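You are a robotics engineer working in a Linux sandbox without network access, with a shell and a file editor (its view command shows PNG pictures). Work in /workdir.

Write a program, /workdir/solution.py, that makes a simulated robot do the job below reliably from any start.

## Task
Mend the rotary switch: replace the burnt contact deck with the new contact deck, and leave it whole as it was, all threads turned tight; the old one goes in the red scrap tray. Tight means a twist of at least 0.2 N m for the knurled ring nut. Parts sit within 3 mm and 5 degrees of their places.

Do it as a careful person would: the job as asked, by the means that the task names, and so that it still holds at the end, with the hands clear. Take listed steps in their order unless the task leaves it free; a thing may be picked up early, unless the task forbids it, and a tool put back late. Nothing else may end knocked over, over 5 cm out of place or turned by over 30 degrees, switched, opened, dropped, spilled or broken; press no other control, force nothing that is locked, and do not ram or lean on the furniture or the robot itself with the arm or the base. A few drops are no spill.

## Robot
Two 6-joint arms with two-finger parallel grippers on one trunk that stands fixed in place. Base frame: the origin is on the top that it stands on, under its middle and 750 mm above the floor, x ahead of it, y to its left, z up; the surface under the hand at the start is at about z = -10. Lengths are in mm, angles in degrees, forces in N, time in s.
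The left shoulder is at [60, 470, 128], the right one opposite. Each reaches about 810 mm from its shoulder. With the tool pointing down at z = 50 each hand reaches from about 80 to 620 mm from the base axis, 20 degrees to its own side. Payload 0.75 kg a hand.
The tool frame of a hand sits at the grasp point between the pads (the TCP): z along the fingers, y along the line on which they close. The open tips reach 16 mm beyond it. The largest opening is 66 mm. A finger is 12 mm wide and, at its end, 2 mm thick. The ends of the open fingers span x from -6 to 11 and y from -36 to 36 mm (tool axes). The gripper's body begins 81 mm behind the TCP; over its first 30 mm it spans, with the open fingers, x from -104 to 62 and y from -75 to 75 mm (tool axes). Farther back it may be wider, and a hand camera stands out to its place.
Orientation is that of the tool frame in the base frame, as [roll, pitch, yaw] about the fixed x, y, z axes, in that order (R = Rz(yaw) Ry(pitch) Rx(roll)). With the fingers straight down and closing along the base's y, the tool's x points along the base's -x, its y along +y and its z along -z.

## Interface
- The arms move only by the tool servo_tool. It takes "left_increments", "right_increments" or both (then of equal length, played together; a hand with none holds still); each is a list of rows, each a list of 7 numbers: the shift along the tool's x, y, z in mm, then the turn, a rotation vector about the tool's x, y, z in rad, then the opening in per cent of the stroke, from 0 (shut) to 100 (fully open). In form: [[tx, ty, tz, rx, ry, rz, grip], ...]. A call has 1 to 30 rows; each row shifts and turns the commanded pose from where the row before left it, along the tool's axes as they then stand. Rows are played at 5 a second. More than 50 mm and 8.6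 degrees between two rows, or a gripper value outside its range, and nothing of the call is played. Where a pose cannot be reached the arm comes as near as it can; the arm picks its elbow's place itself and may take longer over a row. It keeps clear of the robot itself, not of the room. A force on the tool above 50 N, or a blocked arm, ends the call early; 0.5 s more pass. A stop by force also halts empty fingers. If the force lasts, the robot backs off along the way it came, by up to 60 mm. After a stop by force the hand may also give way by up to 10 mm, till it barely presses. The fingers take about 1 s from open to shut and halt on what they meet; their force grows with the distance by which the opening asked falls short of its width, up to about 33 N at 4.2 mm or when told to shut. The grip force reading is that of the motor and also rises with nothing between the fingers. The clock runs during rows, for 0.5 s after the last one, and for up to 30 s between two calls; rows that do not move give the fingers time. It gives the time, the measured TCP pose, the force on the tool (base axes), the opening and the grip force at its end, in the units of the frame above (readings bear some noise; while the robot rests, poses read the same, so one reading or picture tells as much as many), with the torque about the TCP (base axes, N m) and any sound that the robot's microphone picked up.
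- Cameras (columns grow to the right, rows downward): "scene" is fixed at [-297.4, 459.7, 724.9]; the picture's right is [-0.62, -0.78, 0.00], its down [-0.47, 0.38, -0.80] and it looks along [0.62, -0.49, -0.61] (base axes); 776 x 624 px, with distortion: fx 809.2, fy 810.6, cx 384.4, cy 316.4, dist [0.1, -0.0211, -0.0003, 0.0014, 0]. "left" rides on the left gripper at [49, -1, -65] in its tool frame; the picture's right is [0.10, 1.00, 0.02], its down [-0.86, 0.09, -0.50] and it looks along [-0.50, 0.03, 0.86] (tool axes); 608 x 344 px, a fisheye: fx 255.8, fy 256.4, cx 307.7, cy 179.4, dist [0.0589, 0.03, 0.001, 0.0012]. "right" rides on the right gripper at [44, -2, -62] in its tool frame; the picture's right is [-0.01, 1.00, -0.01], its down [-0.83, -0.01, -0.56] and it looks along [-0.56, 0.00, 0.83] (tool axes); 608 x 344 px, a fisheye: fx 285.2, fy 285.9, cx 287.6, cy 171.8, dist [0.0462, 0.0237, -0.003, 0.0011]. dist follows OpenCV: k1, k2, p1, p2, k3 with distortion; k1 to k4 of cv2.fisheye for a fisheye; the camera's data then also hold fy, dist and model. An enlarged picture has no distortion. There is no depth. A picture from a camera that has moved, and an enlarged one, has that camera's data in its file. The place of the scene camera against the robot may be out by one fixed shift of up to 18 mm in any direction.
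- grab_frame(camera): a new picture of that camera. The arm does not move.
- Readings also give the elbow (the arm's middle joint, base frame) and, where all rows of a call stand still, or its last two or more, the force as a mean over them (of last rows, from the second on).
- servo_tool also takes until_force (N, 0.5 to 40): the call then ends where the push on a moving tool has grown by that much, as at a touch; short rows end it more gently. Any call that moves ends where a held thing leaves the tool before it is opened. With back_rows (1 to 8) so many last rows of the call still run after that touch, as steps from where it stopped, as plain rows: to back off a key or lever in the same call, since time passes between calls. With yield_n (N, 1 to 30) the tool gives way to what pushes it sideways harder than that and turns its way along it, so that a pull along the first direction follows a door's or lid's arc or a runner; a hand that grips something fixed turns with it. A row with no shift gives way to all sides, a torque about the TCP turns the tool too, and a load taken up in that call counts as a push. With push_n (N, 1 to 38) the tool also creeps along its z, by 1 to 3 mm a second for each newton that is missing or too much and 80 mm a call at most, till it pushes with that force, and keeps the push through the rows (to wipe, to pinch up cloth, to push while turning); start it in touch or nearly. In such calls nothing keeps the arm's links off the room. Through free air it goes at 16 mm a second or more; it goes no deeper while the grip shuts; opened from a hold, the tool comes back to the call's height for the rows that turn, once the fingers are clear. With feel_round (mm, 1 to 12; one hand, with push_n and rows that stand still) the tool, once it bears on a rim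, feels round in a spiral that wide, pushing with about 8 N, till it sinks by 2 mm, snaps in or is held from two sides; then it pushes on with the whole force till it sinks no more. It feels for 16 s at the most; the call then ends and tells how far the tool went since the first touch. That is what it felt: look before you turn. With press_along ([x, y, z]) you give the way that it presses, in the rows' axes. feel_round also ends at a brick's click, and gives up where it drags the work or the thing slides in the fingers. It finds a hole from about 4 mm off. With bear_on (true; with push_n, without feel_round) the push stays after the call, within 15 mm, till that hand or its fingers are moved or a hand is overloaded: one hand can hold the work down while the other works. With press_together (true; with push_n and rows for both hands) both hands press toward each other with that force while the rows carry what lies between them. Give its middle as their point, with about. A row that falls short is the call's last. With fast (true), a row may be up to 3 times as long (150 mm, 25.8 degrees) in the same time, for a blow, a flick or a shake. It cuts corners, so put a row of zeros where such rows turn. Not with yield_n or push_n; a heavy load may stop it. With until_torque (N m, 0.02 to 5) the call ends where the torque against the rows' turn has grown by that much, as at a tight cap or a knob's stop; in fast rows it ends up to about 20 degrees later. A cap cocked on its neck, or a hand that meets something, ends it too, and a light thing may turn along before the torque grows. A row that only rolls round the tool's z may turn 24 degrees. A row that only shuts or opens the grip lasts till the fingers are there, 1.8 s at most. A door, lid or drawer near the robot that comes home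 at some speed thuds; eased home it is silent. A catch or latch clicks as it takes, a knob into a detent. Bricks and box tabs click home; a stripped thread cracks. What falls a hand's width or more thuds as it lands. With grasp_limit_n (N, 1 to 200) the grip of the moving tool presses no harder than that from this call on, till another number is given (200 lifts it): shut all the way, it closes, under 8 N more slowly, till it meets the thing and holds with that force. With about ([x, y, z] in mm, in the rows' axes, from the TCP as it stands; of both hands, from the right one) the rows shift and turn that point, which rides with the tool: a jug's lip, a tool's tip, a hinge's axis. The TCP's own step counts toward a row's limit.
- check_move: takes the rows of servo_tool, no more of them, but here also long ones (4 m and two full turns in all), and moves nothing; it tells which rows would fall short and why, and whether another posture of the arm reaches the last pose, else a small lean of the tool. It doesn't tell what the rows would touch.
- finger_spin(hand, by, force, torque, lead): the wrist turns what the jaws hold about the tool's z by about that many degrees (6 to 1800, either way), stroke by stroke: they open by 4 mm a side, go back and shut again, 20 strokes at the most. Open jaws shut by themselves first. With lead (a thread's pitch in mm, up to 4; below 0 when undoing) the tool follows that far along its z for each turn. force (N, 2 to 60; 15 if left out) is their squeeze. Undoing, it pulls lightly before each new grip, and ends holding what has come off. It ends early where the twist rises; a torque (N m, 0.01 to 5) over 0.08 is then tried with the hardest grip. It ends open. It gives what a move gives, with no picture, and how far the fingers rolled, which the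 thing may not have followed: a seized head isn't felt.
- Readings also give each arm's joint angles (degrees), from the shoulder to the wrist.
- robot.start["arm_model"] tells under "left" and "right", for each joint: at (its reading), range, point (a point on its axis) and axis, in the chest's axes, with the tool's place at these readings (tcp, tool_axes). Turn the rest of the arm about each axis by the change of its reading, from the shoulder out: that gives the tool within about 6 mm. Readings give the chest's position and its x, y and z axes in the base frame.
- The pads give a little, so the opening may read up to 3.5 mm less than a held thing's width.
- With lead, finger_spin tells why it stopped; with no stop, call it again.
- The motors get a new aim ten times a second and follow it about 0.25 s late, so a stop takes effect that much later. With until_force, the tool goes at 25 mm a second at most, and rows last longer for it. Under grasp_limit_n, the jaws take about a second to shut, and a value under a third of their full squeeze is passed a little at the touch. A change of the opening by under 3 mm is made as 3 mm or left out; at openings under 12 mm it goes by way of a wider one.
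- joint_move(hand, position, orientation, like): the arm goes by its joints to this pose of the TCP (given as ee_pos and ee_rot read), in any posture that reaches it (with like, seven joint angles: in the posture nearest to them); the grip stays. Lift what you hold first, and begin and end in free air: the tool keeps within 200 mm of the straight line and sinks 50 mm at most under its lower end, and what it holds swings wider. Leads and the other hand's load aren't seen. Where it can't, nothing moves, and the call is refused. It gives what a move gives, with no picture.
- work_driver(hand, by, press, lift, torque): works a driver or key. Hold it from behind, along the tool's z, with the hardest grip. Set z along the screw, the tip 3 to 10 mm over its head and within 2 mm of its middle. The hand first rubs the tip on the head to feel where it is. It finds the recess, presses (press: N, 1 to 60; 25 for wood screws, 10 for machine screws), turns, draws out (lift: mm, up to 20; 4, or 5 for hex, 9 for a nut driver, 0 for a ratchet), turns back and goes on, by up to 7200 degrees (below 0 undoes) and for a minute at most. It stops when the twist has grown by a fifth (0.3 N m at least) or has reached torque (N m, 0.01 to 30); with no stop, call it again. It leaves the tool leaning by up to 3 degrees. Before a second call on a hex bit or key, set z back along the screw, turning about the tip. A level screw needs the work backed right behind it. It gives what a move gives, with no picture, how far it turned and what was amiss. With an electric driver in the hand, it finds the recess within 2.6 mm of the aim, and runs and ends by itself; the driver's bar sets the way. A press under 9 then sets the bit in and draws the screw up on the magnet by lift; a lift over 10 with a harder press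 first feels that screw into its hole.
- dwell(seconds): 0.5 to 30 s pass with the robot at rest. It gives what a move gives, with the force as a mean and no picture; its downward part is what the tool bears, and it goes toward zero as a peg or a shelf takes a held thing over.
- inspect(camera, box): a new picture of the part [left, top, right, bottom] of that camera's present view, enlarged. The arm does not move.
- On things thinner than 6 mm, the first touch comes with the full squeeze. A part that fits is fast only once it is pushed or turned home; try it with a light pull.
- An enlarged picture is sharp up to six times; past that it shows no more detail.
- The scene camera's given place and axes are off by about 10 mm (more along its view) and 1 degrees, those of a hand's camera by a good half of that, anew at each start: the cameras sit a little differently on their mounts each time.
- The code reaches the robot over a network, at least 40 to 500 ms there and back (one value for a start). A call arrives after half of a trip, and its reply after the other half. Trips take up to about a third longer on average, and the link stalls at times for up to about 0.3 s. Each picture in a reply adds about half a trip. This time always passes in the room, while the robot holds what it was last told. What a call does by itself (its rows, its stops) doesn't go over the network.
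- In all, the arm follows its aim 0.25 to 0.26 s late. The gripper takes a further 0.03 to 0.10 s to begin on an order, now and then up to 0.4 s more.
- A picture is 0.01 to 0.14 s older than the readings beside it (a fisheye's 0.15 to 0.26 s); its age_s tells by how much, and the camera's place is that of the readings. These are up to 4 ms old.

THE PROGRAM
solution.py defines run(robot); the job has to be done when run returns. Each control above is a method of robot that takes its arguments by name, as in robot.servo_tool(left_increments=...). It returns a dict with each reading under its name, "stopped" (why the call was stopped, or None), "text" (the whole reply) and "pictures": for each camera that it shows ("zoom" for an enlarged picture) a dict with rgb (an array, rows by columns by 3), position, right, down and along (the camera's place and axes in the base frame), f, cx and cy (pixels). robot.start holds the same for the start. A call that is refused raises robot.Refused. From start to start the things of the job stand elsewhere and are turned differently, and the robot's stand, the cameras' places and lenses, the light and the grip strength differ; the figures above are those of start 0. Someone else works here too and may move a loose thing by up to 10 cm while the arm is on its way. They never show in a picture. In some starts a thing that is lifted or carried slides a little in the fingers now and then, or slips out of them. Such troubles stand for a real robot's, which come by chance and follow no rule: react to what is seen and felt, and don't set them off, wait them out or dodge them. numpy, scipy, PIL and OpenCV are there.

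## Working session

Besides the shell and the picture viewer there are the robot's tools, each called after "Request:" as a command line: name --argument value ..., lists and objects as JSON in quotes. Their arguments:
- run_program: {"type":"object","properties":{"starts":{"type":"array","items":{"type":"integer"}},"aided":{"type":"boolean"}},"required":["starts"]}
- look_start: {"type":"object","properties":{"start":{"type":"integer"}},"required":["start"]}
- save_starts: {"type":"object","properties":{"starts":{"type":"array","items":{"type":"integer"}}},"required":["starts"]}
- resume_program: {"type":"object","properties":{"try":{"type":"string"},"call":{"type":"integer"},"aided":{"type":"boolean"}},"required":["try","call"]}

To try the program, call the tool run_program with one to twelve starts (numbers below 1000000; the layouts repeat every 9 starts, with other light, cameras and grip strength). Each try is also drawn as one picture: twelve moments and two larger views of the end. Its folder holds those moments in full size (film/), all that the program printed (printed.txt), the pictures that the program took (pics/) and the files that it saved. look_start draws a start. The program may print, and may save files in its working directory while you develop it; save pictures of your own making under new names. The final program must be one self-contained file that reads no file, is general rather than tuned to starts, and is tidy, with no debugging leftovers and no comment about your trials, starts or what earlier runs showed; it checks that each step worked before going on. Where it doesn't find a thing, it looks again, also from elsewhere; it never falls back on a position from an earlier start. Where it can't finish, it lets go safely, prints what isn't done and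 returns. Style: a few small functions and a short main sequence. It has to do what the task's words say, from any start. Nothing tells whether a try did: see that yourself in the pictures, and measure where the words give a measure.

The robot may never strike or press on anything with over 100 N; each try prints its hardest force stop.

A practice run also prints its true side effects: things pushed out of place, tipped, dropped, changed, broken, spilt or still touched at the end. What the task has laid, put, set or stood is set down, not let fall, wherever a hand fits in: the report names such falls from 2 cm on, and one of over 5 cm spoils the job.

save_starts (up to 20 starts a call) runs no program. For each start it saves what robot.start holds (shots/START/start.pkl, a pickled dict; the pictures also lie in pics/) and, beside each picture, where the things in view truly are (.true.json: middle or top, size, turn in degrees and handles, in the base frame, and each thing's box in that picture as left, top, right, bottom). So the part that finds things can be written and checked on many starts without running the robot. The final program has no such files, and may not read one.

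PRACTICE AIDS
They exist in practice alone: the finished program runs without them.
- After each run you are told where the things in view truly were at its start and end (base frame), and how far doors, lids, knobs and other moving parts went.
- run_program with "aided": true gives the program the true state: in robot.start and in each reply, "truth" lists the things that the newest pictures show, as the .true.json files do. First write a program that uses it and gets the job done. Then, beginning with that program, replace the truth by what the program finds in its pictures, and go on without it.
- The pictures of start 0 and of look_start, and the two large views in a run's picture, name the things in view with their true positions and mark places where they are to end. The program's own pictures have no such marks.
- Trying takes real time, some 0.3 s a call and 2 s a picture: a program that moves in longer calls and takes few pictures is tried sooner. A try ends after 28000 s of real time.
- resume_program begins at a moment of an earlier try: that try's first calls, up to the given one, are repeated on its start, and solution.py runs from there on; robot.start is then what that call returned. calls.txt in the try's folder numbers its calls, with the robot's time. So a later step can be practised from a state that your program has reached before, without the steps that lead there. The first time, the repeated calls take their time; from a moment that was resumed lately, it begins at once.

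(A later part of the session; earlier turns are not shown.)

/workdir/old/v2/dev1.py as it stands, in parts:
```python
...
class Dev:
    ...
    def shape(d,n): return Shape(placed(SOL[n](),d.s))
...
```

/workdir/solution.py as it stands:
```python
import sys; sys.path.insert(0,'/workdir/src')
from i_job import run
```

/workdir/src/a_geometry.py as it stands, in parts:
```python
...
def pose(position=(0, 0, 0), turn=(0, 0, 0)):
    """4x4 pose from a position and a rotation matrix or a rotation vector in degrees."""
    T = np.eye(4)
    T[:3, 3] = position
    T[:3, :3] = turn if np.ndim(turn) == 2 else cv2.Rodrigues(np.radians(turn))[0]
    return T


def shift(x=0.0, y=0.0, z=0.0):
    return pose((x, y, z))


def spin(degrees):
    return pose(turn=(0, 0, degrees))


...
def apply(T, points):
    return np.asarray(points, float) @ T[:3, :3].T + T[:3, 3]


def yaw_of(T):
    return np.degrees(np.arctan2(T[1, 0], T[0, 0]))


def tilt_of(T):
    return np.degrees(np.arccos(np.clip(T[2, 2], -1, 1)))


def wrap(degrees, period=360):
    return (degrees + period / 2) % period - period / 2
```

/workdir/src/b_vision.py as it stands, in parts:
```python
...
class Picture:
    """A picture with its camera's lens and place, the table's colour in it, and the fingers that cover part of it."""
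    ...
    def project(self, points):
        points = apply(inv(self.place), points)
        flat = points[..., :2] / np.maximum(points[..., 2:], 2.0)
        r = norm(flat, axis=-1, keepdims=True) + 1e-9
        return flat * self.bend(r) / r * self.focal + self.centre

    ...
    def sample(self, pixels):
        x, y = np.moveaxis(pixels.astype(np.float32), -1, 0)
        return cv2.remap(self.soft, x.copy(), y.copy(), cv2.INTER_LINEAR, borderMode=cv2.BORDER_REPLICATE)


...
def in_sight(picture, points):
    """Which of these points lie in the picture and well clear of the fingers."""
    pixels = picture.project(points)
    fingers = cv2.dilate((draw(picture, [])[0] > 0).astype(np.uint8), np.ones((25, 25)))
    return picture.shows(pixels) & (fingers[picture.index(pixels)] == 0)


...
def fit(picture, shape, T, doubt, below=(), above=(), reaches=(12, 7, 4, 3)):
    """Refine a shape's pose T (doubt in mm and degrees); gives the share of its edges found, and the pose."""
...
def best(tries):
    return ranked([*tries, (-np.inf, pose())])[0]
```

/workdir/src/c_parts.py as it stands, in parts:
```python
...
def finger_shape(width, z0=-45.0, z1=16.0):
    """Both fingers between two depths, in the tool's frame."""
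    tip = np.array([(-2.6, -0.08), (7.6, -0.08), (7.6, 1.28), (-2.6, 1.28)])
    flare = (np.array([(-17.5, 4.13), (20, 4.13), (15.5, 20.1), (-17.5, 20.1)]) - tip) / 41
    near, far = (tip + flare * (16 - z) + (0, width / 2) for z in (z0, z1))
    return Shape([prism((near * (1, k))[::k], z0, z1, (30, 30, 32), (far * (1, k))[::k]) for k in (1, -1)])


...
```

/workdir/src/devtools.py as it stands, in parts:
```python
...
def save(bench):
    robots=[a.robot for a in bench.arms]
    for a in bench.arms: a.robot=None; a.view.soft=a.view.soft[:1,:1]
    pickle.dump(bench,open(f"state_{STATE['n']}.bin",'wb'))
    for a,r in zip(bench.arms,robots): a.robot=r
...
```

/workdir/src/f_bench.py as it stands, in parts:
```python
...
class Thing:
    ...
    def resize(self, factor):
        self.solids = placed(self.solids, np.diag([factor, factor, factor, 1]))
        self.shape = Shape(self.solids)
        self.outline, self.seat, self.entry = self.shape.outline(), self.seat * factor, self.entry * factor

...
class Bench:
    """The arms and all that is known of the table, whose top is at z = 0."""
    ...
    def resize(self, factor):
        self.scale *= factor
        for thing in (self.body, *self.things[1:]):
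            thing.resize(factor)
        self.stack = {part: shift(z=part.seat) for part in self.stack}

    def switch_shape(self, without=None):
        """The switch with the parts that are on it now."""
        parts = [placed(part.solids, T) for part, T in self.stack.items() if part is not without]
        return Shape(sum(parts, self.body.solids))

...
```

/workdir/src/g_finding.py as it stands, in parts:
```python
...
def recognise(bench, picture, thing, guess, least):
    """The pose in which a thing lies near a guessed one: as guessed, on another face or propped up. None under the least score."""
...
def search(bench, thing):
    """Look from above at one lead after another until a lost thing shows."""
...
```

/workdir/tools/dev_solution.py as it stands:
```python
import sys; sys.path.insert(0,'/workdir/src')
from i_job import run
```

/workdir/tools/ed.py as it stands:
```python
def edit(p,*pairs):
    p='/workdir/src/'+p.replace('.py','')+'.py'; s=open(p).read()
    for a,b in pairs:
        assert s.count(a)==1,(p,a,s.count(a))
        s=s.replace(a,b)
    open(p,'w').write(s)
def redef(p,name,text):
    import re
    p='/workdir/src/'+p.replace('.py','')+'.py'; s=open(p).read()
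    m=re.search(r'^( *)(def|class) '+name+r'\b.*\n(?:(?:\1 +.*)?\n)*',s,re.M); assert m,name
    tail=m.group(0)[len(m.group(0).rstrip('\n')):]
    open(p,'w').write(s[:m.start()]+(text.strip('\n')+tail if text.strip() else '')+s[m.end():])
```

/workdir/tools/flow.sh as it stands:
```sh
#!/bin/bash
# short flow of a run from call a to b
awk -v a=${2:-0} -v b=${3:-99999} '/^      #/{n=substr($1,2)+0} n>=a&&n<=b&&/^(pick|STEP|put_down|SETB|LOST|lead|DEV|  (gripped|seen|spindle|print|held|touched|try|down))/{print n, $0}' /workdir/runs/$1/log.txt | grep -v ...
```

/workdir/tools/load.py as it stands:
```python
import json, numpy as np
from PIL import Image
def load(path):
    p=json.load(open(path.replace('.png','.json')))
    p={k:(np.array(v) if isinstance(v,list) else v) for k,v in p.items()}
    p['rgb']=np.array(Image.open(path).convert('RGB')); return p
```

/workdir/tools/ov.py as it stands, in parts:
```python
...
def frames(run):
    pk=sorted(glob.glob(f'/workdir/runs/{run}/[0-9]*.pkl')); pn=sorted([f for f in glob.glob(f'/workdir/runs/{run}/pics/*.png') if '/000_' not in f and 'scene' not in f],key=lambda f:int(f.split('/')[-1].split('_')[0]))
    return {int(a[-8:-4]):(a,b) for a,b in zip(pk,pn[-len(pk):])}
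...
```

View /tmp/a.png

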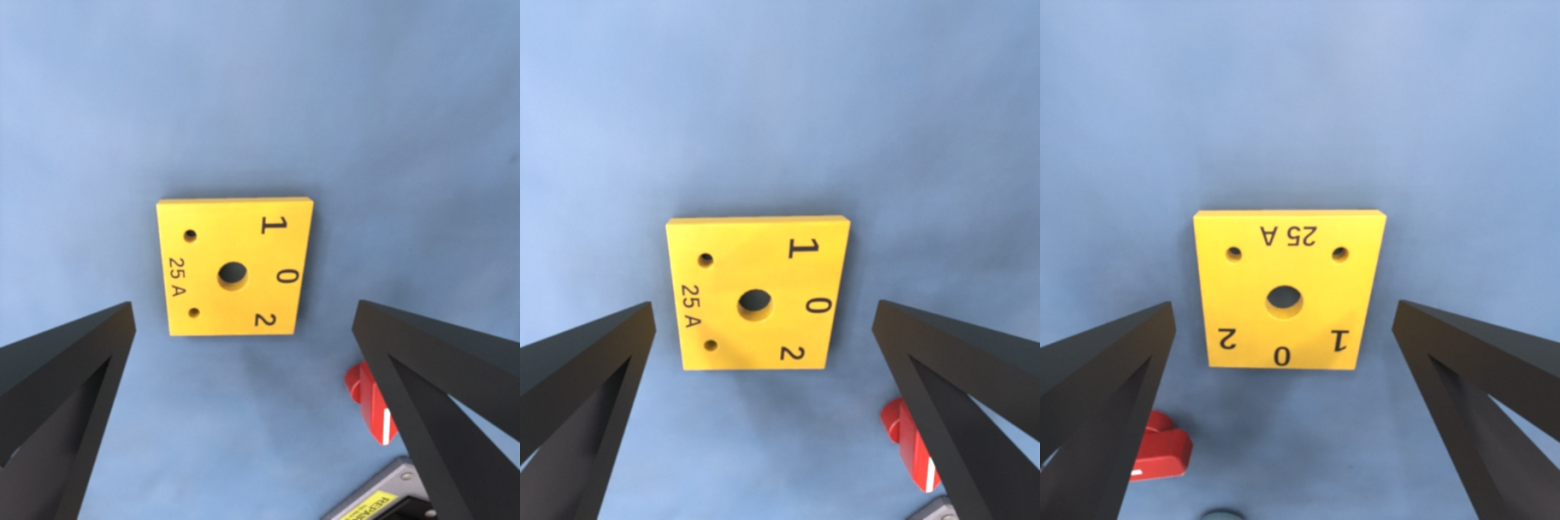

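```bash
cd /workdir && cat src/b_vision.py
```

```text
from a_geometry import *


# ---------------------------------------------------------------- pictures and shape fitting

SHINY = METAL, BORE = (155, 155, 155), (47, 47, 47)


class Picture:
    """A picture with its camera's lens and place, the table's colour in it, and the fingers that cover part of it."""

    def __init__(self, data, place=None, backdrop=None, fingers=()):
        self.soft = cv2.GaussianBlur(np.asarray(data["rgb"], np.float32), (0, 0), 0.8)
        self.size = np.array(self.soft.shape[1::-1])
        self.focal = np.array([data["f"], data.get("fy", data["f"])], float)
        self.centre = np.array([data["cx"], data["cy"]], float)
        self.lens, self.dist = data.get("model"), data.get("dist")
        axes = Rotation.from_matrix(np.transpose([data["right"], data["down"], data["along"]])).as_matrix()
        self.place = pose(data["position"], axes) if place is None else place
        self.backdrop, self.fingers = backdrop, fingers

    def bend(self, r):
        k = self.dist
        if self.lens == "fisheye":
            t = np.arctan(r)
            return t * (1 + k[0] * t ** 2 + k[1] * t ** 4 + k[2] * t ** 6 + k[3] * t ** 8)
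        return r if k is None else r * (1 + k[0] * np.minimum(r, 1.2) ** 2 + k[1] * np.minimum(r, 1.2) ** 4)

    def project(self, points):
        points = apply(inv(self.place), points)
        flat = points[..., :2] / np.maximum(points[..., 2:], 2.0)
        r = norm(flat, axis=-1, keepdims=True) + 1e-9
        return flat * self.bend(r) / r * self.focal + self.centre

    def ray(self, pixel):
        flat = (pixel - self.centre) / self.focal
        r, radii = norm(flat) + 1e-9, np.tan(np.linspace(0, 1.45, 2000))
        way = np.r_[flat * np.interp(r, self.bend(radii), radii) / r, 1]
        return self.place[:3, :3] @ way / norm(way)

    def shows(self, pixels):
        return ((pixels > 4) & (pixels < self.size - 5)).all(axis=-1)

    def index(self, pixels):
        return tuple(np.moveaxis(np.clip(np.round(pixels), 0, self.size - 1).astype(int), -1, 0)[::-1])

    def sample(self, pixels):
        x, y = np.moveaxis(pixels.astype(np.float32), -1, 0)
        return cv2.remap(self.soft, x.copy(), y.copy(), cv2.INTER_LINEAR, borderMode=cv2.BORDER_REPLICATE)


class Shape:
    """Convex solids (lower ring, upper ring, colour), listed from the bottom up."""

    def __init__(self, solids):
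        corners, edges, self.faces, colours = [], [], [], []
        for lower, upper, colour in solids:
            n, first, top = len(upper), len(corners), len(self.faces)
            flat = np.allclose(lower, upper)
            corners += [*upper, *lower]
            self.faces.append(np.arange(first, first + n))
            if not flat:
                self.faces.append(np.arange(first + n, first + 2 * n)[::-1])
            for i in range(n):
                a, b, side = first + i, first + (i + 1) % n, top + 2 + i
                edges.append((a, b, top, top if flat else side, 0))
                if not flat:
                    self.faces.append(np.array([a, a + n, b + n, b]))
                    edges += [(a + n, b + n, top + 1, side, 0), (a, a + n, side, top + 2 + (i - 1) % n, n > 12)]
            colours += [colour] * (len(self.faces) - top)
        self.corners, self.edges = np.array(corners, float), np.array(edges)
        spread = self.corners[[[f[0], f[len(f) // 3], f[2 * len(f) // 3]] for f in self.faces]]
        normals = np.cross(spread[:, 1] - spread[:, 0], spread[:, 2] - spread[:, 0])
        self.normals, self.anchors = normals / (norm(normals, axis=1, keepdims=True) + 1e-12), spread[:, 0]
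        self.colours, self.shiny = np.array(colours, float), np.array([colour in SHINY for colour in colours])
        self.middle = (self.corners.min(axis=0) + self.corners.max(axis=0)) / 2
        self.radius = norm((self.corners - self.middle)[:, :2], axis=1).max()

    def outline(self):
        """Points every few mm along all edges."""
        points = np.concatenate([np.linspace(a, b, int(norm(b - a) / 4) + 2) for a, b in self.corners[self.edges[:, :2]]])
        return points[np.unique(points // 4, axis=0, return_index=True)[1]]

    def grounded(self, T):
        """The pose T, raised or lowered until the shape touches the table."""
        return shift(z=-apply(T, self.corners)[:, 2].min()) @ T

    def aspect(self, picture, T):
        """Which faces are turned to the camera, and which of them mirror the table."""
        towards = apply(inv(T), picture.place[:3, 3]) - self.anchors
        height = (towards * self.normals).sum(axis=1)
        return height > 0, self.shiny & ((2 * height[:, None] * self.normals - towards) @ T[2, :3] < 0)

    def facing(self, picture, T):
        """The faces that show, from the back to the front."""
        turned, mirroring = self.aspect(picture, T)
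        order = 1 if apply(inv(T), picture.place[:3, 3])[2] > self.middle[2] else -1
        return np.flatnonzero(turned & ~(mirroring & (np.abs(self.normals[:, 2]) < 0.5)))[::order]

    def shaded(self, picture, T):
        lit = self.colours * (0.68 + 0.32 * np.abs(self.normals @ T[2, :3]))[:, None]
        return np.where(self.aspect(picture, T)[1][:, None], picture.backdrop * (0.85, 0.85, 0.95), lit)


def draw(picture, scene, zoom=1.0):
    """Paint (shape, pose) pairs in order: a face number per pixel, each face's colour, each shape's first number."""
    numbers = np.zeros(np.round(picture.size[::-1] * zoom).astype(int), np.int32)
    palette, firsts = [picture.backdrop[None]], [1]
    for shape, T in [*scene, *picture.fingers]:
        pixels = (picture.project(apply(T, shape.corners)) + 0.5) * zoom - 0.5
        pixels = np.round(np.clip(pixels, -2e4, 2e4) * 16).astype(np.int32)
        for face in shape.facing(picture, T):
            cv2.fillConvexPoly(numbers, pixels[shape.faces[face]], int(firsts[-1] + face), shift=4)
        palette.append(shape.shaded(picture, T))
        firsts.append(firsts[-1] + len(shape.faces))
    return numbers, np.concatenate(palette).astype(np.float32), firsts


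def in_sight(picture, points):
    """Which of these points lie in the picture and well clear of the fingers."""
    pixels = picture.project(points)
    fingers = cv2.dilate((draw(picture, [])[0] > 0).astype(np.uint8), np.ones((25, 25)))
    return picture.shows(pixels) & (fingers[picture.index(pixels)] == 0)


def edge_points(shape, edges, along):
    return shape.corners[edges[:, 0]] * (1 - along) + shape.corners[edges[:, 1]] * along


def visible_edges(picture, shape, T, below=(), above=(), spacing=4.0):
    """Points on the edges that should show: their edge, place along it, pixel, normal and colour step (NaN: any)."""
    numbers, palette, firsts = draw(picture, [*below, (shape, T), *above])
    first, end = firsts[len(below):len(below) + 2]
    sides = np.isin(shape.edges[:, 2:4], shape.facing(picture, T)).sum(axis=1)
    edges = shape.edges[(sides == 1) | ((sides == 2) & (shape.edges[:, 4] == 0))]
    corners = picture.project(apply(T, shape.corners))
    run = corners[edges[:, 1]] - corners[edges[:, 0]]
    marks = np.floor(np.cumsum(np.minimum(norm(run, axis=1), 600) / spacing)).astype(int)
    counts = np.diff(marks, prepend=0)
    owner = np.repeat(np.arange(len(edges)), counts)
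    along = ((np.arange(len(owner)) - (marks - counts)[owner] + 0.5) / counts[owner])[:, None]
    edges, run = edges[owner], run[owner]
    pixels = picture.project(apply(T, edge_points(shape, edges, along)))
    normals = run[:, ::-1] * (1, -1) / (norm(run, axis=1, keepdims=True) + 1e-9)
    ahead, behind = numbers[picture.index(pixels + 2 * normals)], numbers[picture.index(pixels - 2 * normals)]
    step = np.where(shape.shiny[edges[:, 2:3]], np.nan, palette[ahead] - palette[behind])
    own = ((edges[:, 2:4] + first == ahead[:, None]) | (edges[:, 2:4] + first == behind[:, None])).any(axis=1)
    covered = cv2.dilate((numbers >= end).astype(np.uint8), np.ones((11, 11)))[picture.index(pixels)] > 0
    keep = own & picture.shows(pixels) & ~covered & (ahead != behind) & ~(norm(step, axis=1) < 22)
    return edges[keep], along[keep], pixels[keep], normals[keep], step[keep]


def seek_steps(picture, pixels, normals, steps, reach):
    """How far along each normal the expected colour step lies, and how clearly (0 to 1) it shows."""
    offsets = np.arange(-reach - 2, reach + 3.0)
    line = pixels[:, None] + offsets[:, None] * normals[:, None]
    tangent = (normals[:, ::-1] * (1, -1))[:, None]
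    profile = sum(picture.sample(line + k * tangent) for k in (-1.3, 0, 1.3)) / 3
    slope = profile[:, 2:] - profile[:, :-2]
    size = norm(steps, axis=1)
    match = (slope * steps[:, None]).sum(axis=2) / size[:, None]
    match *= np.abs(match) / (norm(slope, axis=2) + 1e-6)
    match, size = np.where(np.isnan(match), norm(slope, axis=2), match), np.nan_to_num(size, nan=120)
    left, mid, right = match[:, :-2], match[:, 1:-1], match[:, 2:]
    clear = np.clip(mid / (0.2 * size[:, None] + 6), 0, 1.5) * ((mid >= left) & (mid > right) & (mid > 5))
    best = np.argmax(clear * np.exp(-0.7 * (offsets[2:-2] / reach) ** 2), axis=1)
    left, mid, right, clear = (a[np.arange(len(best)), best] for a in (left, mid, right, clear))
    fine = np.clip(0.5 * (left - right) / np.minimum(left - 2 * mid + right, -1e-6), -0.5, 0.5)
    return offsets[2:-2][best] + fine, np.minimum(clear, 1)


def fit(picture, shape, T, doubt, below=(), above=(), reaches=(12, 7, 4, 3)):
    """Refine a shape's pose T (doubt in mm and degrees); gives the share of its edges found, and the pose."""
    start, total, share = T, np.zeros(6), 0.0
    stiffness = np.diag(1 / np.square(doubt))
    for reach in reaches:
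        edges, along, pixels, normals, steps = visible_edges(picture, shape, T, below, above)
        if len(edges) < 20:
            return 0.0, T
        offset, clear = seek_steps(picture, pixels, normals, steps, reach)
        points = edge_points(shape, edges, along)

        def misfit(v):
            return ((picture.project(apply(start @ untwist(v), points)) - pixels) * normals).sum(axis=1) - offset

        slopes = (np.array([misfit(total + 0.01 * axis) for axis in np.eye(6)]) - misfit(total)).T / 0.01
        for width in np.geomspace(reach, max(reach / 5, 0.6), 6):
            error = misfit(total)
            weighted = slopes.T * (0.3 * clear / (1 + (error / width) ** 2) ** 2 / max(width, 1) ** 2)
            total -= np.linalg.solve(weighted @ slopes + stiffness, weighted @ error + stiffness @ total)
        T = start @ untwist(total)
        share = np.mean((np.abs(misfit(total)) < 1.3) & (clear > 0.3))
    return share, T


def tones(colours):
    """Colours on a scale on which shadows count for less than hues."""
    logs = 130 * np.log(colours + 30)
    return logs - 0.7 * logs.mean(axis=-1, keepdims=True)


def slide(picture, shape, T, reach, below=(), absent=False):
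    """Slide the drawn shape, or else what it covers, over the picture by up to reach mm; gives the best match and its pose."""
    middle, eye = apply(T, shape.middle), picture.place[:3, 3]
    span = np.ptp(picture.project(apply(T, shape.corners)), axis=0).max()
    zoom = 1 / np.clip(np.round(span / 60), 1, 6)
    numbers, palette, firsts = draw(picture, [*below, (shape, T)], zoom)
    first, end = firsts[len(below):len(below) + 2]
    mask = cv2.dilate(((numbers >= first) & (numbers < end)).astype(np.uint8), np.ones((7, 7))) & (numbers < end)
    x, y, w, h = cv2.boundingRect(mask)
    if mask.sum() < 60:
        return -1.0, T
    if absent:
        numbers, palette, _ = draw(picture, below, zoom)
    pad = int(reach / norm(middle - eye) * picture.focal[0] * zoom * 1.2) + 1
    small = tones(cv2.resize(picture.soft, numbers.shape[::-1], interpolation=cv2.INTER_AREA)) - tones(palette[0])
    area = np.pad(small, ((pad, pad), (pad, pad), (0, 0)))[y:y + h + 2 * pad, x:x + w + 2 * pad]
    mask = mask[y:y + h, x:x + w].astype(np.float32)
    pattern = tones(cv2.GaussianBlur(palette[numbers[y:y + h, x:x + w]], (0, 0), 0.8))
    pattern = (pattern - pattern[mask > 0].mean(axis=0)) * mask[..., None]

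    def sums(image, kernel):
        return cv2.matchTemplate(np.ascontiguousarray(image), kernel, cv2.TM_CCORR)

    spread = sums((area ** 2).sum(axis=2), mask) - sum(sums(area[..., c], mask) ** 2 for c in range(3)) / mask.sum()
    match = sums(area, pattern) / np.sqrt((np.maximum(spread, 0) + 100 * mask.sum()) * (norm(pattern) ** 2 + 25 * mask.sum()))
    _, peak, _, where = cv2.minMaxLoc(match)
    ray = picture.ray(picture.project(middle) + (np.array(where) - pad) / zoom)
    return peak, pose(eye + ray * (middle - eye)[2] / min(ray[2], -0.1) - middle) @ T


def ranked(tries):
    """(score, pose) pairs, the highest score first."""
    return sorted(tries, key=lambda pair: -pair[0])


def best(tries):
    return ranked([*tries, (-np.inf, pose())])[0]
```

```bash
cd /workdir && ls tools | tr '\n' ' '; grep -n "PINS\b" src/c_parts.py | head -3; sed -n '/^def holes/,/^def /p' src/c_parts.py; cat tools/show.py; cat > tools/plates.py <<'E'
"""collect (picture, matched pose, true yaw, tilt) of the plate from logs"""
import sys,glob,re,pickle,os; sys.path.insert(0,'/workdir/src')
from i_job import *
from PIL import Image
from multiprocessing import Pool
def load(d,n):
    k=pickle.load(open(f'{d}/{n:04d}.pkl','rb')); f=glob.glob(f'{d}/pics/{n:03d}_*.png')[0]
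    data=dict(k['meta'],rgb=np.array(Image.open(f).convert('RGB')))
    return k,Picture(data,k['tool']@k['mount'],k['backdrop'],[(finger_shape(k['width']),k['tool'])])
class R: start=pickle.load(open('/workdir/shots/0/start.pkl','rb'))
def bench_of(k):
    b=Bench(R); b.resize(k['s']/b.scale); b.switch=k['S']
    b.stack={p:shift(z=p.seat) for p in b.things if p.name in k['stack']}
    for p in b.things: p.place=k['places'][p.name]
    return b
def one(c):
    d,n,yaw,tilt,kind=c
    try: k,pic=load(d,n)
    except Exception: return None
    b=bench_of(k)
    if kind=='seen':
        if b.plate.place is None: return None
        T=recognise(b,pic,b.plate,b.plate.place,0.49)
    else:
        s,T=best(fit(pic,b.plate.shape,b.switch@shift(z=z),(4,4,4,2,2,5),[(b.switch_shape(without=b.plate),b.switch)]) for z in (b.plate.seat,b.plate.seat+4))
        T=T if s>.55 else None
    return None if T is None else (d,n,yaw,tilt,kind,T)
if __name__=='__main__':
    cases=[]
    for d in sorted(glob.glob('/workdir/runs/0[3-5]*_start*')):
        if int(os.path.basename(d)[:3])<38 or not os.path.exists(d+'/log.txt'): continue
        last=None
        for l in open(d+'/log.txt',errors='ignore'):
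            if ' picture' in l:
                m=re.search(r'plat\[[^]]*\]([-\d.]+)/([\d.]+)',l); last=(int(l.split()[0][1:]),float(m[1]),float(m[2])) if m else None
            elif last and l.startswith(('  seen scale plate','  spindle scale plate')): cases.append((d,*last,l.split()[0])); last=None
    print(len(cases))
    with Pool(2) as p: out=[o for o in p.map(one,cases,4) if o]
    pickle.dump(out,open('/workdir/data/plates.pkl','wb')); print(len(out))
E
OMP_NUM_THREADS=1 timeout 570 python tools/plates.py | grep -v seen | tail -3
```

```text
ba.py build.py calib.py calib2.py calib3.py calib4.py calib5.py dev_drop.py dev_move.py dev_resume.py dev_solution.py downs.py ed.py ends.py evalprint.py evalrec.py flow.sh jd.py leaf.py load.py maps.py mont.py nut.py ov.py plot.py resume_body.py seg.sh show.py slides.py stiff.py sum.sh synth.py t_hunt.py tries.py truth.py 10:PINS = ((-15.87, -15.87), (15.87, -15.87))
49:    return [underside(disc(6.22), colour), *(underside(disc(2.45, pin, 16), colour) for pin in PINS)]
65:            *(paint(disc(2.45, pin, 16), 14.8, BLACK) for pin in PINS)]
def holes(colour):
    """The holes for the spindle and the guide pins, seen from below."""
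    return [underside(disc(6.22), colour), *(underside(disc(2.45, pin, 16), colour) for pin in PINS)]


def terminals():
import sys; sys.path.insert(0,'/workdir/tools')
from ov import *
ims=[]
for a in sys.argv[3:]:
    run,ns=a.split(':'); F=frames(run)
    for n in ns.split(','): ims.append(cv2.imread(F[max(k for k in F if k<=int(n))][1])[...,::-1])
sheet(ims,int(sys.argv[1]),'/tmp/a.png',int(sys.argv[2]))
304
6
```

```bash
cd /workdir && sed -n '/^def frames/,/^def /p' tools/ov.py; cat tools/evalprint.py | head -40; ls runs/055_start133/pics | sed -n '100,106p' | tr '\n' ' '; ls runs/055_start133/*.pkl | sed -n '50,54p'; ls runs/044_start60/pics | wc -l
```

```text
def frames(run):
    pk=sorted(glob.glob(f'/workdir/runs/{run}/[0-9]*.pkl')); pn=sorted([f for f in glob.glob(f'/workdir/runs/{run}/pics/*.png') if '/000_' not in f and 'scene' not in f],key=lambda f:int(f.split('/')[-1].split('_')[0]))
    return {int(a[-8:-4]):(a,b) for a,b in zip(pk,pn[-len(pk):])}
def frame(run,n):
from ov import *
def measure(s,picture,T):
    shape=Shape(placed(plate_solids(),np.diag([s,s,s,1])))
    over = pose(shape.middle, (0, 180, 0)) @ pose(-shape.middle)
    shown, hidden = sorted((T, T @ over), key=lambda T: -apply(inv(T), picture.place[:3, 3])[2])
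    eye=apply(inv(shown), picture.place[:3, 3])
    strip = np.array([[(x, y, 7.9) for x in np.arange(-9, 9, 0.5)] for y in np.arange(17, 24, 0.5)]) * s
    strips = np.concatenate([apply(shown @ spin(yaw), strip) for yaw in (0, 90, 180, 270)])
    red = picture.sample(picture.project(strips))[...,0]; ok=in_sight(picture, strips)
    paper=cv2.morphologyEx(red,cv2.MORPH_CLOSE,np.ones((1,9)))
    return eye[2]/norm(eye),norm(eye),ok.mean(),np.mean(red[ok]<.6*np.median(red[ok])),[round(np.mean((red<k*paper)[ok]),3) for k in (.7,.8,.88)]
R=[]
for dd in sorted(glob.glob('/workdir/runs/0[34]*_start*')):
    run=dd.split('/')[-1]; L=open(dd+'/log.txt').read().split('\n'); n=None
    for l in L:
        m=re.search(r'#(\d+) picture',l)
        if m: n=int(m[1])
        if l.startswith('  print'):
            d=frame(run,n); b=bench_of(d); P=b.plate.place if 'scale plate' not in d['stack'] else d['S']@shift(z=b.plate.seat)
            if P is None or 'plat' not in d['truth']: continue
            b.resize(1/1.03)
            T=recognise(b,d['pic'],b.plate,P,40) if 'scale plate' not in d['stack'] else fit(d['pic'],b.plate.shape,P,(2,2,4,1,1,3))[1]
            if T is None: continue
            R.append((d['truth']['plat'][2],run,n,*measure(d['s'],d['pic'],T)))
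R.sort(key=lambda r:r[-1][1])
print(len(R))
for r in R[:22]: print(r[:3],np.array(r[3:7]),np.array(r[7])*100)
377_zoom.png 381_zoom.json 381_zoom.png 400_zoom.json 400_zoom.png 402_zoom.json 402_zoom.png runs/055_start133/0360.pkl
runs/055_start133/0368.pkl
runs/055_start133/0374.pkl
runs/055_start133/0377.pkl
runs/055_start133/0384.pkl
196
```

```bash
cd /workdir && python - <<'E'
s=open('tools/plates.py').read()
s=s.replace("f=glob.glob(f'{d}/pics/{n:03d}_*.png')[0]","f=frames(os.path.basename(d))[n][1]").replace("from PIL import Image","from PIL import Image\nfrom ov import frames")
open('tools/plates.py','w').write(s)
E
OMP_NUM_THREADS=1 timeout 570 python tools/plates.py | grep -v seen | tail -3
```

```text
304
271
```

```bash
cd /workdir && cat > tools/plates2.py <<'E'
from plates import *
cases=pickle.load(open('/workdir/data/plates.pkl','rb')); out=[]
for d,n,yaw,tilt,kind,T in cases:
    k,pic=load(d,n); s=k['s']
    z=7.9 if apply(inv(T),pic.place[:3,3])[2]>4 else 0
    g=np.array([[(x,y,z) for x in np.arange(-27,27.1,.5)] for y in np.arange(-27,27.1,.5)])*s
    P=apply(T,g); im=pic.sample(pic.project(P)); ok=in_sight(pic,P)
    eye=apply(inv(T),pic.place[:3,3])
    out.append((os.path.basename(d),n,wrap(yaw_of(T)-yaw),tilt,kind,im,ok,abs(eye[2])/norm(eye),tilt_of(T)))
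pickle.dump(out,open('/workdir/data/plate_faces.pkl','wb'))
bad=[o for o in out if abs(o[2])>30 and o[3]<10]
print(len(bad),[(o[0][:3]+o[0][9:],o[1],int(o[2])) for o in bad])
odd=[o for o in out if o[3]>=10]; print(len(odd))
show=(bad[:20]+odd[:20])
tiles=[cv2.resize((o[5]*np.where(o[6],1,.6)[...,None]).astype(np.uint8)[::-1],(150,150)) for o in show]
tiles+=[tiles[0]*0]*(-len(tiles)%10)
Image.fromarray(np.vstack([np.hstack(tiles[i:i+10]) for i in range(0,len(tiles),10)])).save('/tmp/a.png')
E
cd tools && python plates2.py
```

```text
15 [('03852', 443, 89), ('04048', 690, 177), ('04048', 704, -90), ('04459', 466, 90), ('04460', 466, -88), ('04460', 476, -178), ('04460', 512, -88), ('04712012', 482, -178), ('0474004', 509, -88), ('0478008', 429, 90), ('051120', 472, 90), ('051121', 620, 90), ('051123', 556, 91), ('055133', 449, 89), ('055133', 461, 89)]
20
```

View /tmp/a.png

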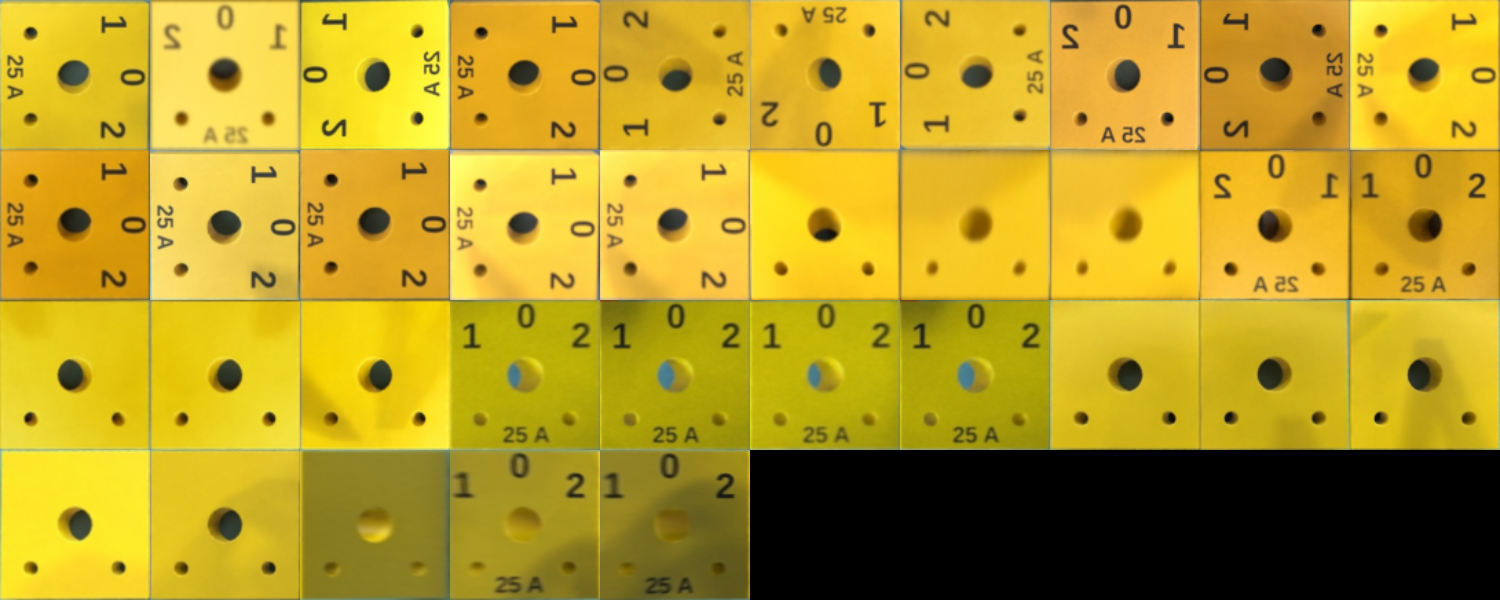

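```bash
cd /workdir/tools && python - <<'E'
from ed import *
redef('g_finding','by_its_print','''
def ink(bench, picture, T, half, low, high):
    """Which visible points are printed on in a band across the scale plate at T, half mm to either side."""
    band = np.array([[(x, y, 7.9) for x in np.arange(-half, half, 0.5)] for y in np.arange(low, high, 0.5)])
    band = apply(T, band * bench.scale)
    red = picture.sample(picture.project(band))[..., 0]
    return (red < 0.85 * cv2.morphologyEx(red, cv2.MORPH_CLOSE, np.ones((1, 9))))[in_sight(picture, band)]


def by_its_print(bench, picture, T):
    """Of the scale plate's poses that have the outline T, the one that has the print on the right face and the right way round."""
    middle = bench.plate.shape.middle
    eye, over = apply(inv(T), picture.place[:3, 3]) - middle, T @ pose(middle, (0, 180, 0)) @ pose(-middle)
    if abs(eye[2]) < 0.25 * norm(eye):
        return T
    shown, hidden = (T, over) if eye[2] > 0 else (over, T)
    turned = [shown @ spin(yaw) for yaw in (0, 90, 180, 270)]
    margins = np.concatenate([ink(bench, picture, T, 9, 17, 24) for T in turned])
    figures = [ink(bench, picture, T, 24.5, 10, 13).sum() for T in turned]
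    log('  print', margins.mean(), figures)
    return turned[np.argmax(figures)] if margins.mean() > 0.04 else hidden
''')
E
cat > plates3.py <<'E'
from plates import *
import g_finding
last=[]
g_finding.log=lambda *w: last.append(w)
cases=pickle.load(open('/workdir/data/plates.pkl','rb')); R=[]
for d,n,yaw,tilt,kind,T in cases:
    k,pic=load(d,n); b=bench_of(k); P=by_its_print(b,pic,T); _,m,f=last[-1]; f=sorted(map(int,f))[::-1]
    R.append((os.path.basename(d),n,kind,round(wrap(yaw_of(P)-yaw)),tilt,round(tilt_of(P)),round(m,2),f))
print('wrong',[r for r in R if (r[4]<10 and abs(r[3])>20) or abs(r[4]-r[5])>20])
P=[r for r in R if r[6]>.04]
for r in sorted(P,key=lambda r:r[7][0]-r[7][1])[:8]: print(r)
print(np.percentile([r[7][0] for r in P],[0,5,50,100]),np.percentile([r[7][1] for r in P],[50,95,100]))
E
OMP_NUM_THREADS=2 timeout 570 python plates3.py
```

```text
wrong []
('055_start133', 466, 'seen', -1, 0.0, 2, np.float64(0.12), [18, 0, 0, 0])
('053_start128', 809, 'seen', 0, 8.0, 9, np.float64(0.12), [39, 20, 0, 0])
('055_start133', 454, 'seen', 0, 0.0, 2, np.float64(0.12), [20, 0, 0, 0])
('053_start128', 812, 'seen', 0, 8.0, 9, np.float64(0.12), [36, 12, 0, 0])
('040_start48', 704, 'seen', -1, 0.0, 3, np.float64(0.14), [25, 0, 0, 0])
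('047_start8008', 434, 'seen', 1, 0.0, 3, np.float64(0.13), [25, 0, 0, 0])
('047_start4004', 514, 'seen', 1, 0.0, 2, np.float64(0.14), [28, 0, 0, 0])
('047_start11011', 498, 'seen', 1, 0.0, 2, np.float64(0.13), [33, 0, 0, 0])
[18. 34. 41. 62.] [ 0.  0. 20.]
```

```bash
cd /workdir && grep -c "def ink" src/g_finding.py && cat > tools/flips.py <<'E'
import glob,re,os,sys,collections
tot=collections.Counter()
for d in sorted(glob.glob('/workdir/runs/0[3-9]*_start*')):
    if int(os.path.basename(d)[:3])<int(sys.argv[1]) or not os.path.exists(d+'/log.txt'): continue
    inpick=None;n=0;k=0
    for l in open(d+'/log.txt',errors='ignore'):
        if l.startswith('      #'): n=int(l.split()[0][1:])
        if l.startswith('pick'): inpick=True;k=0
        elif l.startswith(('STEP','  gripped')): inpick=False
        m=re.match(r'  seen (new deck|knob|scale plate) ([-\d.]+) \[(.*)\]',l)
        if m and inpick:
            v=[float(x) for x in m[3].split()]; tot[m[1]]+=1; k+=1
            if abs(v[5])>60 and float(m[2])>.55 and (k>1 or abs(v[0])+abs(v[1])<25): print(os.path.basename(d),n,k,m[1],m[2],v)
print(tot)
E
python tools/flips.py 38 | grep -v "scale plate 0"; grep -ah "^SETBACK" runs/04[4-7]*/log.txt runs/05[56]*/log.txt | sort | uniq -c | sort -rn
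```

```text
1
040_start46 855 1 new deck 0.66 [1.21, 1.08, 0.92, 3.7, 0.33, -178.1]
040_start46 884 1 new deck 0.66 [0.7, 1.09, 1.49, 5.24, 0.69, -178.38]
040_start47 534 2 new deck 0.65 [-0.4, -0.18, 0.28, 0.0, -0.4, -89.96]
040_start47 539 3 new deck 0.66 [0.57, 1.03, -0.05, 0.06, -0.78, 89.97]
041_start46 855 1 new deck 0.67 [1.18, 1.22, 0.69, 3.8, 0.56, -177.54]
041_start46 863 2 new deck 0.63 [-0.56, -0.38, -0.15, 1.38, -0.08, 179.94]
041_start46 911 1 new deck 0.61 [-0.58, -1.12, -4.41, 41.2, 2.0, -172.62]
051_start120 662 3 knob 0.75 [0.99, -1.23, -0.09, 0.19, 0.03, -179.8]
051_start120 676 2 knob 0.79 [-1.1, 2.02, -1.23, 0.46, 0.18, -178.64]
051_start128 528 1 new deck 0.82 [2.24, 4.6, 0.79, -3.6, -4.6, 178.86]
051_start128 535 2 new deck 0.81 [-1.07, -1.01, 0.96, 0.47, -0.14, 179.87]
Counter({'new deck': 274, 'scale plate': 202, 'knob': 145})
      5 SETBACK the new deck calls for another grasp
      3 SETBACK stopped in row 4 (left hand): the held thing left the tool; the commanded pose is now the measured one
      2 SETBACK the scale plate calls for another grasp
      2 SETBACK the ring nut is not where it was
      1 SETBACK the scale plate is not where it was
      1 SETBACK the scale plate has slid in the fingers
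      1 SETBACK the new deck is not where it was
      1 SETBACK the hand doesn't get over the scale plate
      1 SETBACK the burnt deck doesn't come off
      1 SETBACK stopped in row 9 (left hand): the held thing left the tool; the commanded pose is now the measured one
      1 SETBACK stopped in row 6 (left hand): the held thing left the tool; the commanded pose is now the measured one
```

```bash
cd /workdir && python tools/show.py 4 400 051_start120:662,676 040_start47:534 051_start128:528; tools/flow.sh 051_start120 640 700 "print"; sed -n '/^def knob_solids/,/^def /p' src/c_parts.py; grep -aB12 "calls for another grasp" runs/056_start138/log.txt | grep -aE "^(pick|  seen|SETB)" | cut -c1-120; tools/flow.sh 056_start138 340 460 "print|held"
```

```text
645 spindle ring nut 0.81 [-0.6 -0.9 0.9 0.3 -0.1 -0.0]
645 STEP put_on knob
645 pick left knob 180.0 62.0 3.87 [216.2 97.5 13.8 -21.0 -104.3 -13.4]
651 seen knob 0.85 [-0.6 8.9 14.9 -0.1 -0.3 5.7]
659 seen knob 0.76 [-3.3 3.2 -0.2 0.8 -0.9 4.1]
659 seen more (0,) 0.83 [209.6 112.1 2.6] 105.24
662 seen knob 0.75 [0.9 -1.2 -0.0 0.1 0.0 -179.8 ]
662 seen more (0,) 0.77 [209.0 111.0 3.6] 105.36
662 SETBACK the knob calls for another grasp
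662 STEP put_on knob
668 pick left knob -0.0 62.0 3.83 [209.0 111.0 3.6 -132.1 24.1 100.8]
673 seen knob 0.78 [1.2 -1.5 0.8 -0.0 -0.0 0.4]
673 seen more (0,) 0.77 [209.1 112.6 2.2] 105.33
676 seen knob 0.79 [-1.1 2.0 -1.2 0.4 0.1 -178.6]
676 seen more (0,) 0.78 [209.2 110.4 3.6] 105.04
676 SETBACK the knob calls for another grasp
676 STEP put_on knob
682 pick left knob 180.0 62.0 3.83 [209.2 110.4 3.6 -20.6 -103.3 -12.8]
687 seen knob 0.82 [-0.3 1.2 1.8 0.1 -0.1 0.3]
687 seen more (0,) 0.78 [208.1 112.1 2.7] 105.14
692 seen knob 0.75 [1.4 -1.2 -1.2 0.5 -0.0 1.2]
692 seen more (0,) 0.78 [208.4 110.7 4.5] 105.15
def knob_solids():
    return [underside(disc(3, n=16), BLACK), prism(disc(10.14), 0, 12.5, RED),
            prism(mirrored((3.6, -21.3), (6.22, -18.64), (6.22, 13.29), (1.67, 22.97)), 12.5, 25.96, RED),
            paint(rect(-1.11, 1.11, -2.97, 21.68), 26.65, WHITE)]


def tray_solids():
  seen burnt deck 0.86 [-0.94  1.42  0.32  0.08  0.12 -0.47]
pick right new deck 90.0 20.0 1.61 [107.97 -16.22  -0.3    0.17  -0.12 -73.24]
  seen new deck 0.17 [38.06  7.32 -4.05 -0.18  0.21  9.55]
  seen more (0,) 0.44 [116.83 -73.24  23.07] 90.0
  seen more (20, 45) 0.66 [139.34 -80.64  10.73] 178.78
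SETBACK the new deck calls for another grasp
  seen new deck 0.64 [-0.54  8.37 -8.53 -1.99 -1.09 -2.75]
  seen more (0,) 0.74 [147.19 -78.22   4.32] 1.61
SETBACK the new deck calls for another grasp
341 touched at [0.63 -0.8 0.7 -0.5 0.2 -0.1]
349 seen scrap tray 0.91 [-0.2 -4.6 -0.1 0.0 -0.4 0.1]
351 seen burnt deck 0.86 [-0.9 1.4 0.3 0.0 0.1 -0.4]
351 STEP put_on new deck
351 pick right new deck 90.0 20.0 1.61 [107.9 -16.2 -0.3 0.1 -0.1 -73.2]
356 seen new deck 0.17 [38.0 7.3 -4.0 -0.1 0.2 9.5]
356 seen more (0,) 0.44 [116.8 -73.2 23.0] 90.0
356 seen more (20, 45) 0.66 [139.3 -80.6 10.7] 178.78
356 SETBACK the new deck calls for another grasp
356 STEP put_on new deck
362 pick left new deck 90.0 135.0 9.51 [139.3 -80.6 10.7 -100.9 -147.6 -0.5]
370 seen new deck 0.64 [-0.5 8.3 -8.5 -1.9 -1.0 -2.7]
370 seen more (0,) 0.74 [147.1 -78.2 4.3] 1.61
370 SETBACK the new deck calls for another grasp
370 STEP put_on new deck
381 pick left new deck -0.0 0.0 0.18 [147.1 -78.2 4.3 1.5 -0.8 -66.0]
387 seen new deck 0.88 [-3.0 -8.3 -1.4 -2.1 0.4 -1.9]
390 seen new deck 0.87 [0.7 0.5 0.3 -0.5 0.0 0.2]
394 gripped 43.5 44.95 [0.6 -0.7 0.1 0.0 -0.3 0.0]
410 try 0 [0. 0.] [-0.06 0.3 88.7 0.1 -0.1 -0.2]
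432 down [1.18 0.4 50.3 0.0 -0.2 -0.2] 49.0 [2.8 -6.9 13.5]
445 spindle new deck 0.82 [-0.0 -0.2 0.6 0.2 -0.2 -0.5]
445 STEP put_on scale plate
451 pick left scale plate -0.0 0.0 0.12 [335.4 222.3 0.2 -1.1 -0.1 -44.8]
457 seen scale plate 0.86 [0.0 -0.1 -0.3 2.4 -4.1 1.0]
460 seen scale plate 0.86 [0.1 0.0 0.8 -0.3 2.5 -0.2]
```

View /tmp/a.png

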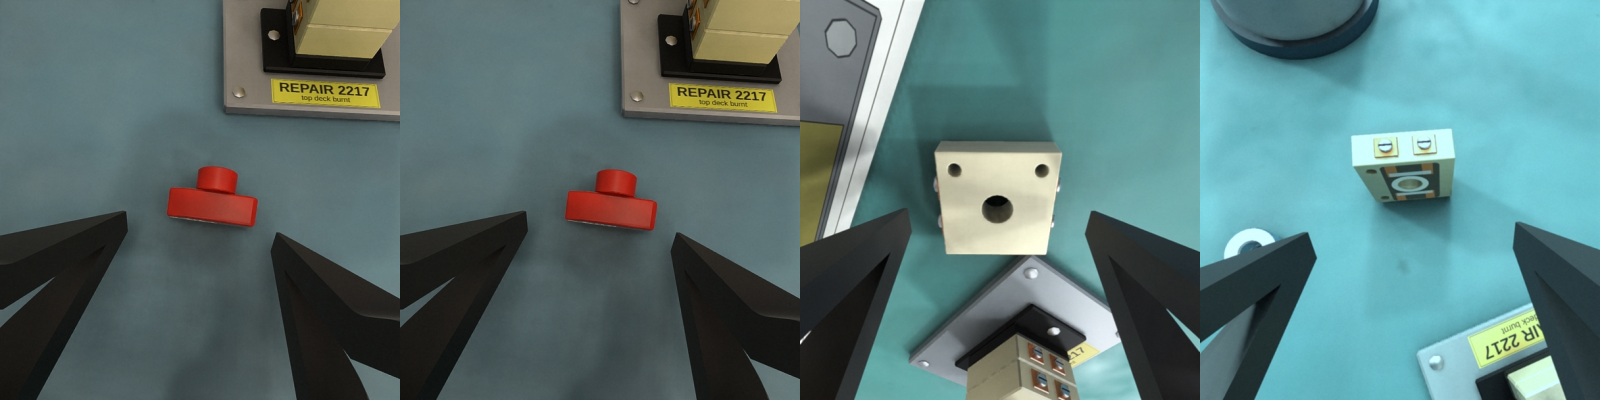

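```bash
cd /workdir && cp tools/dev_solution.py solution.py
```

```text
(no output)
```

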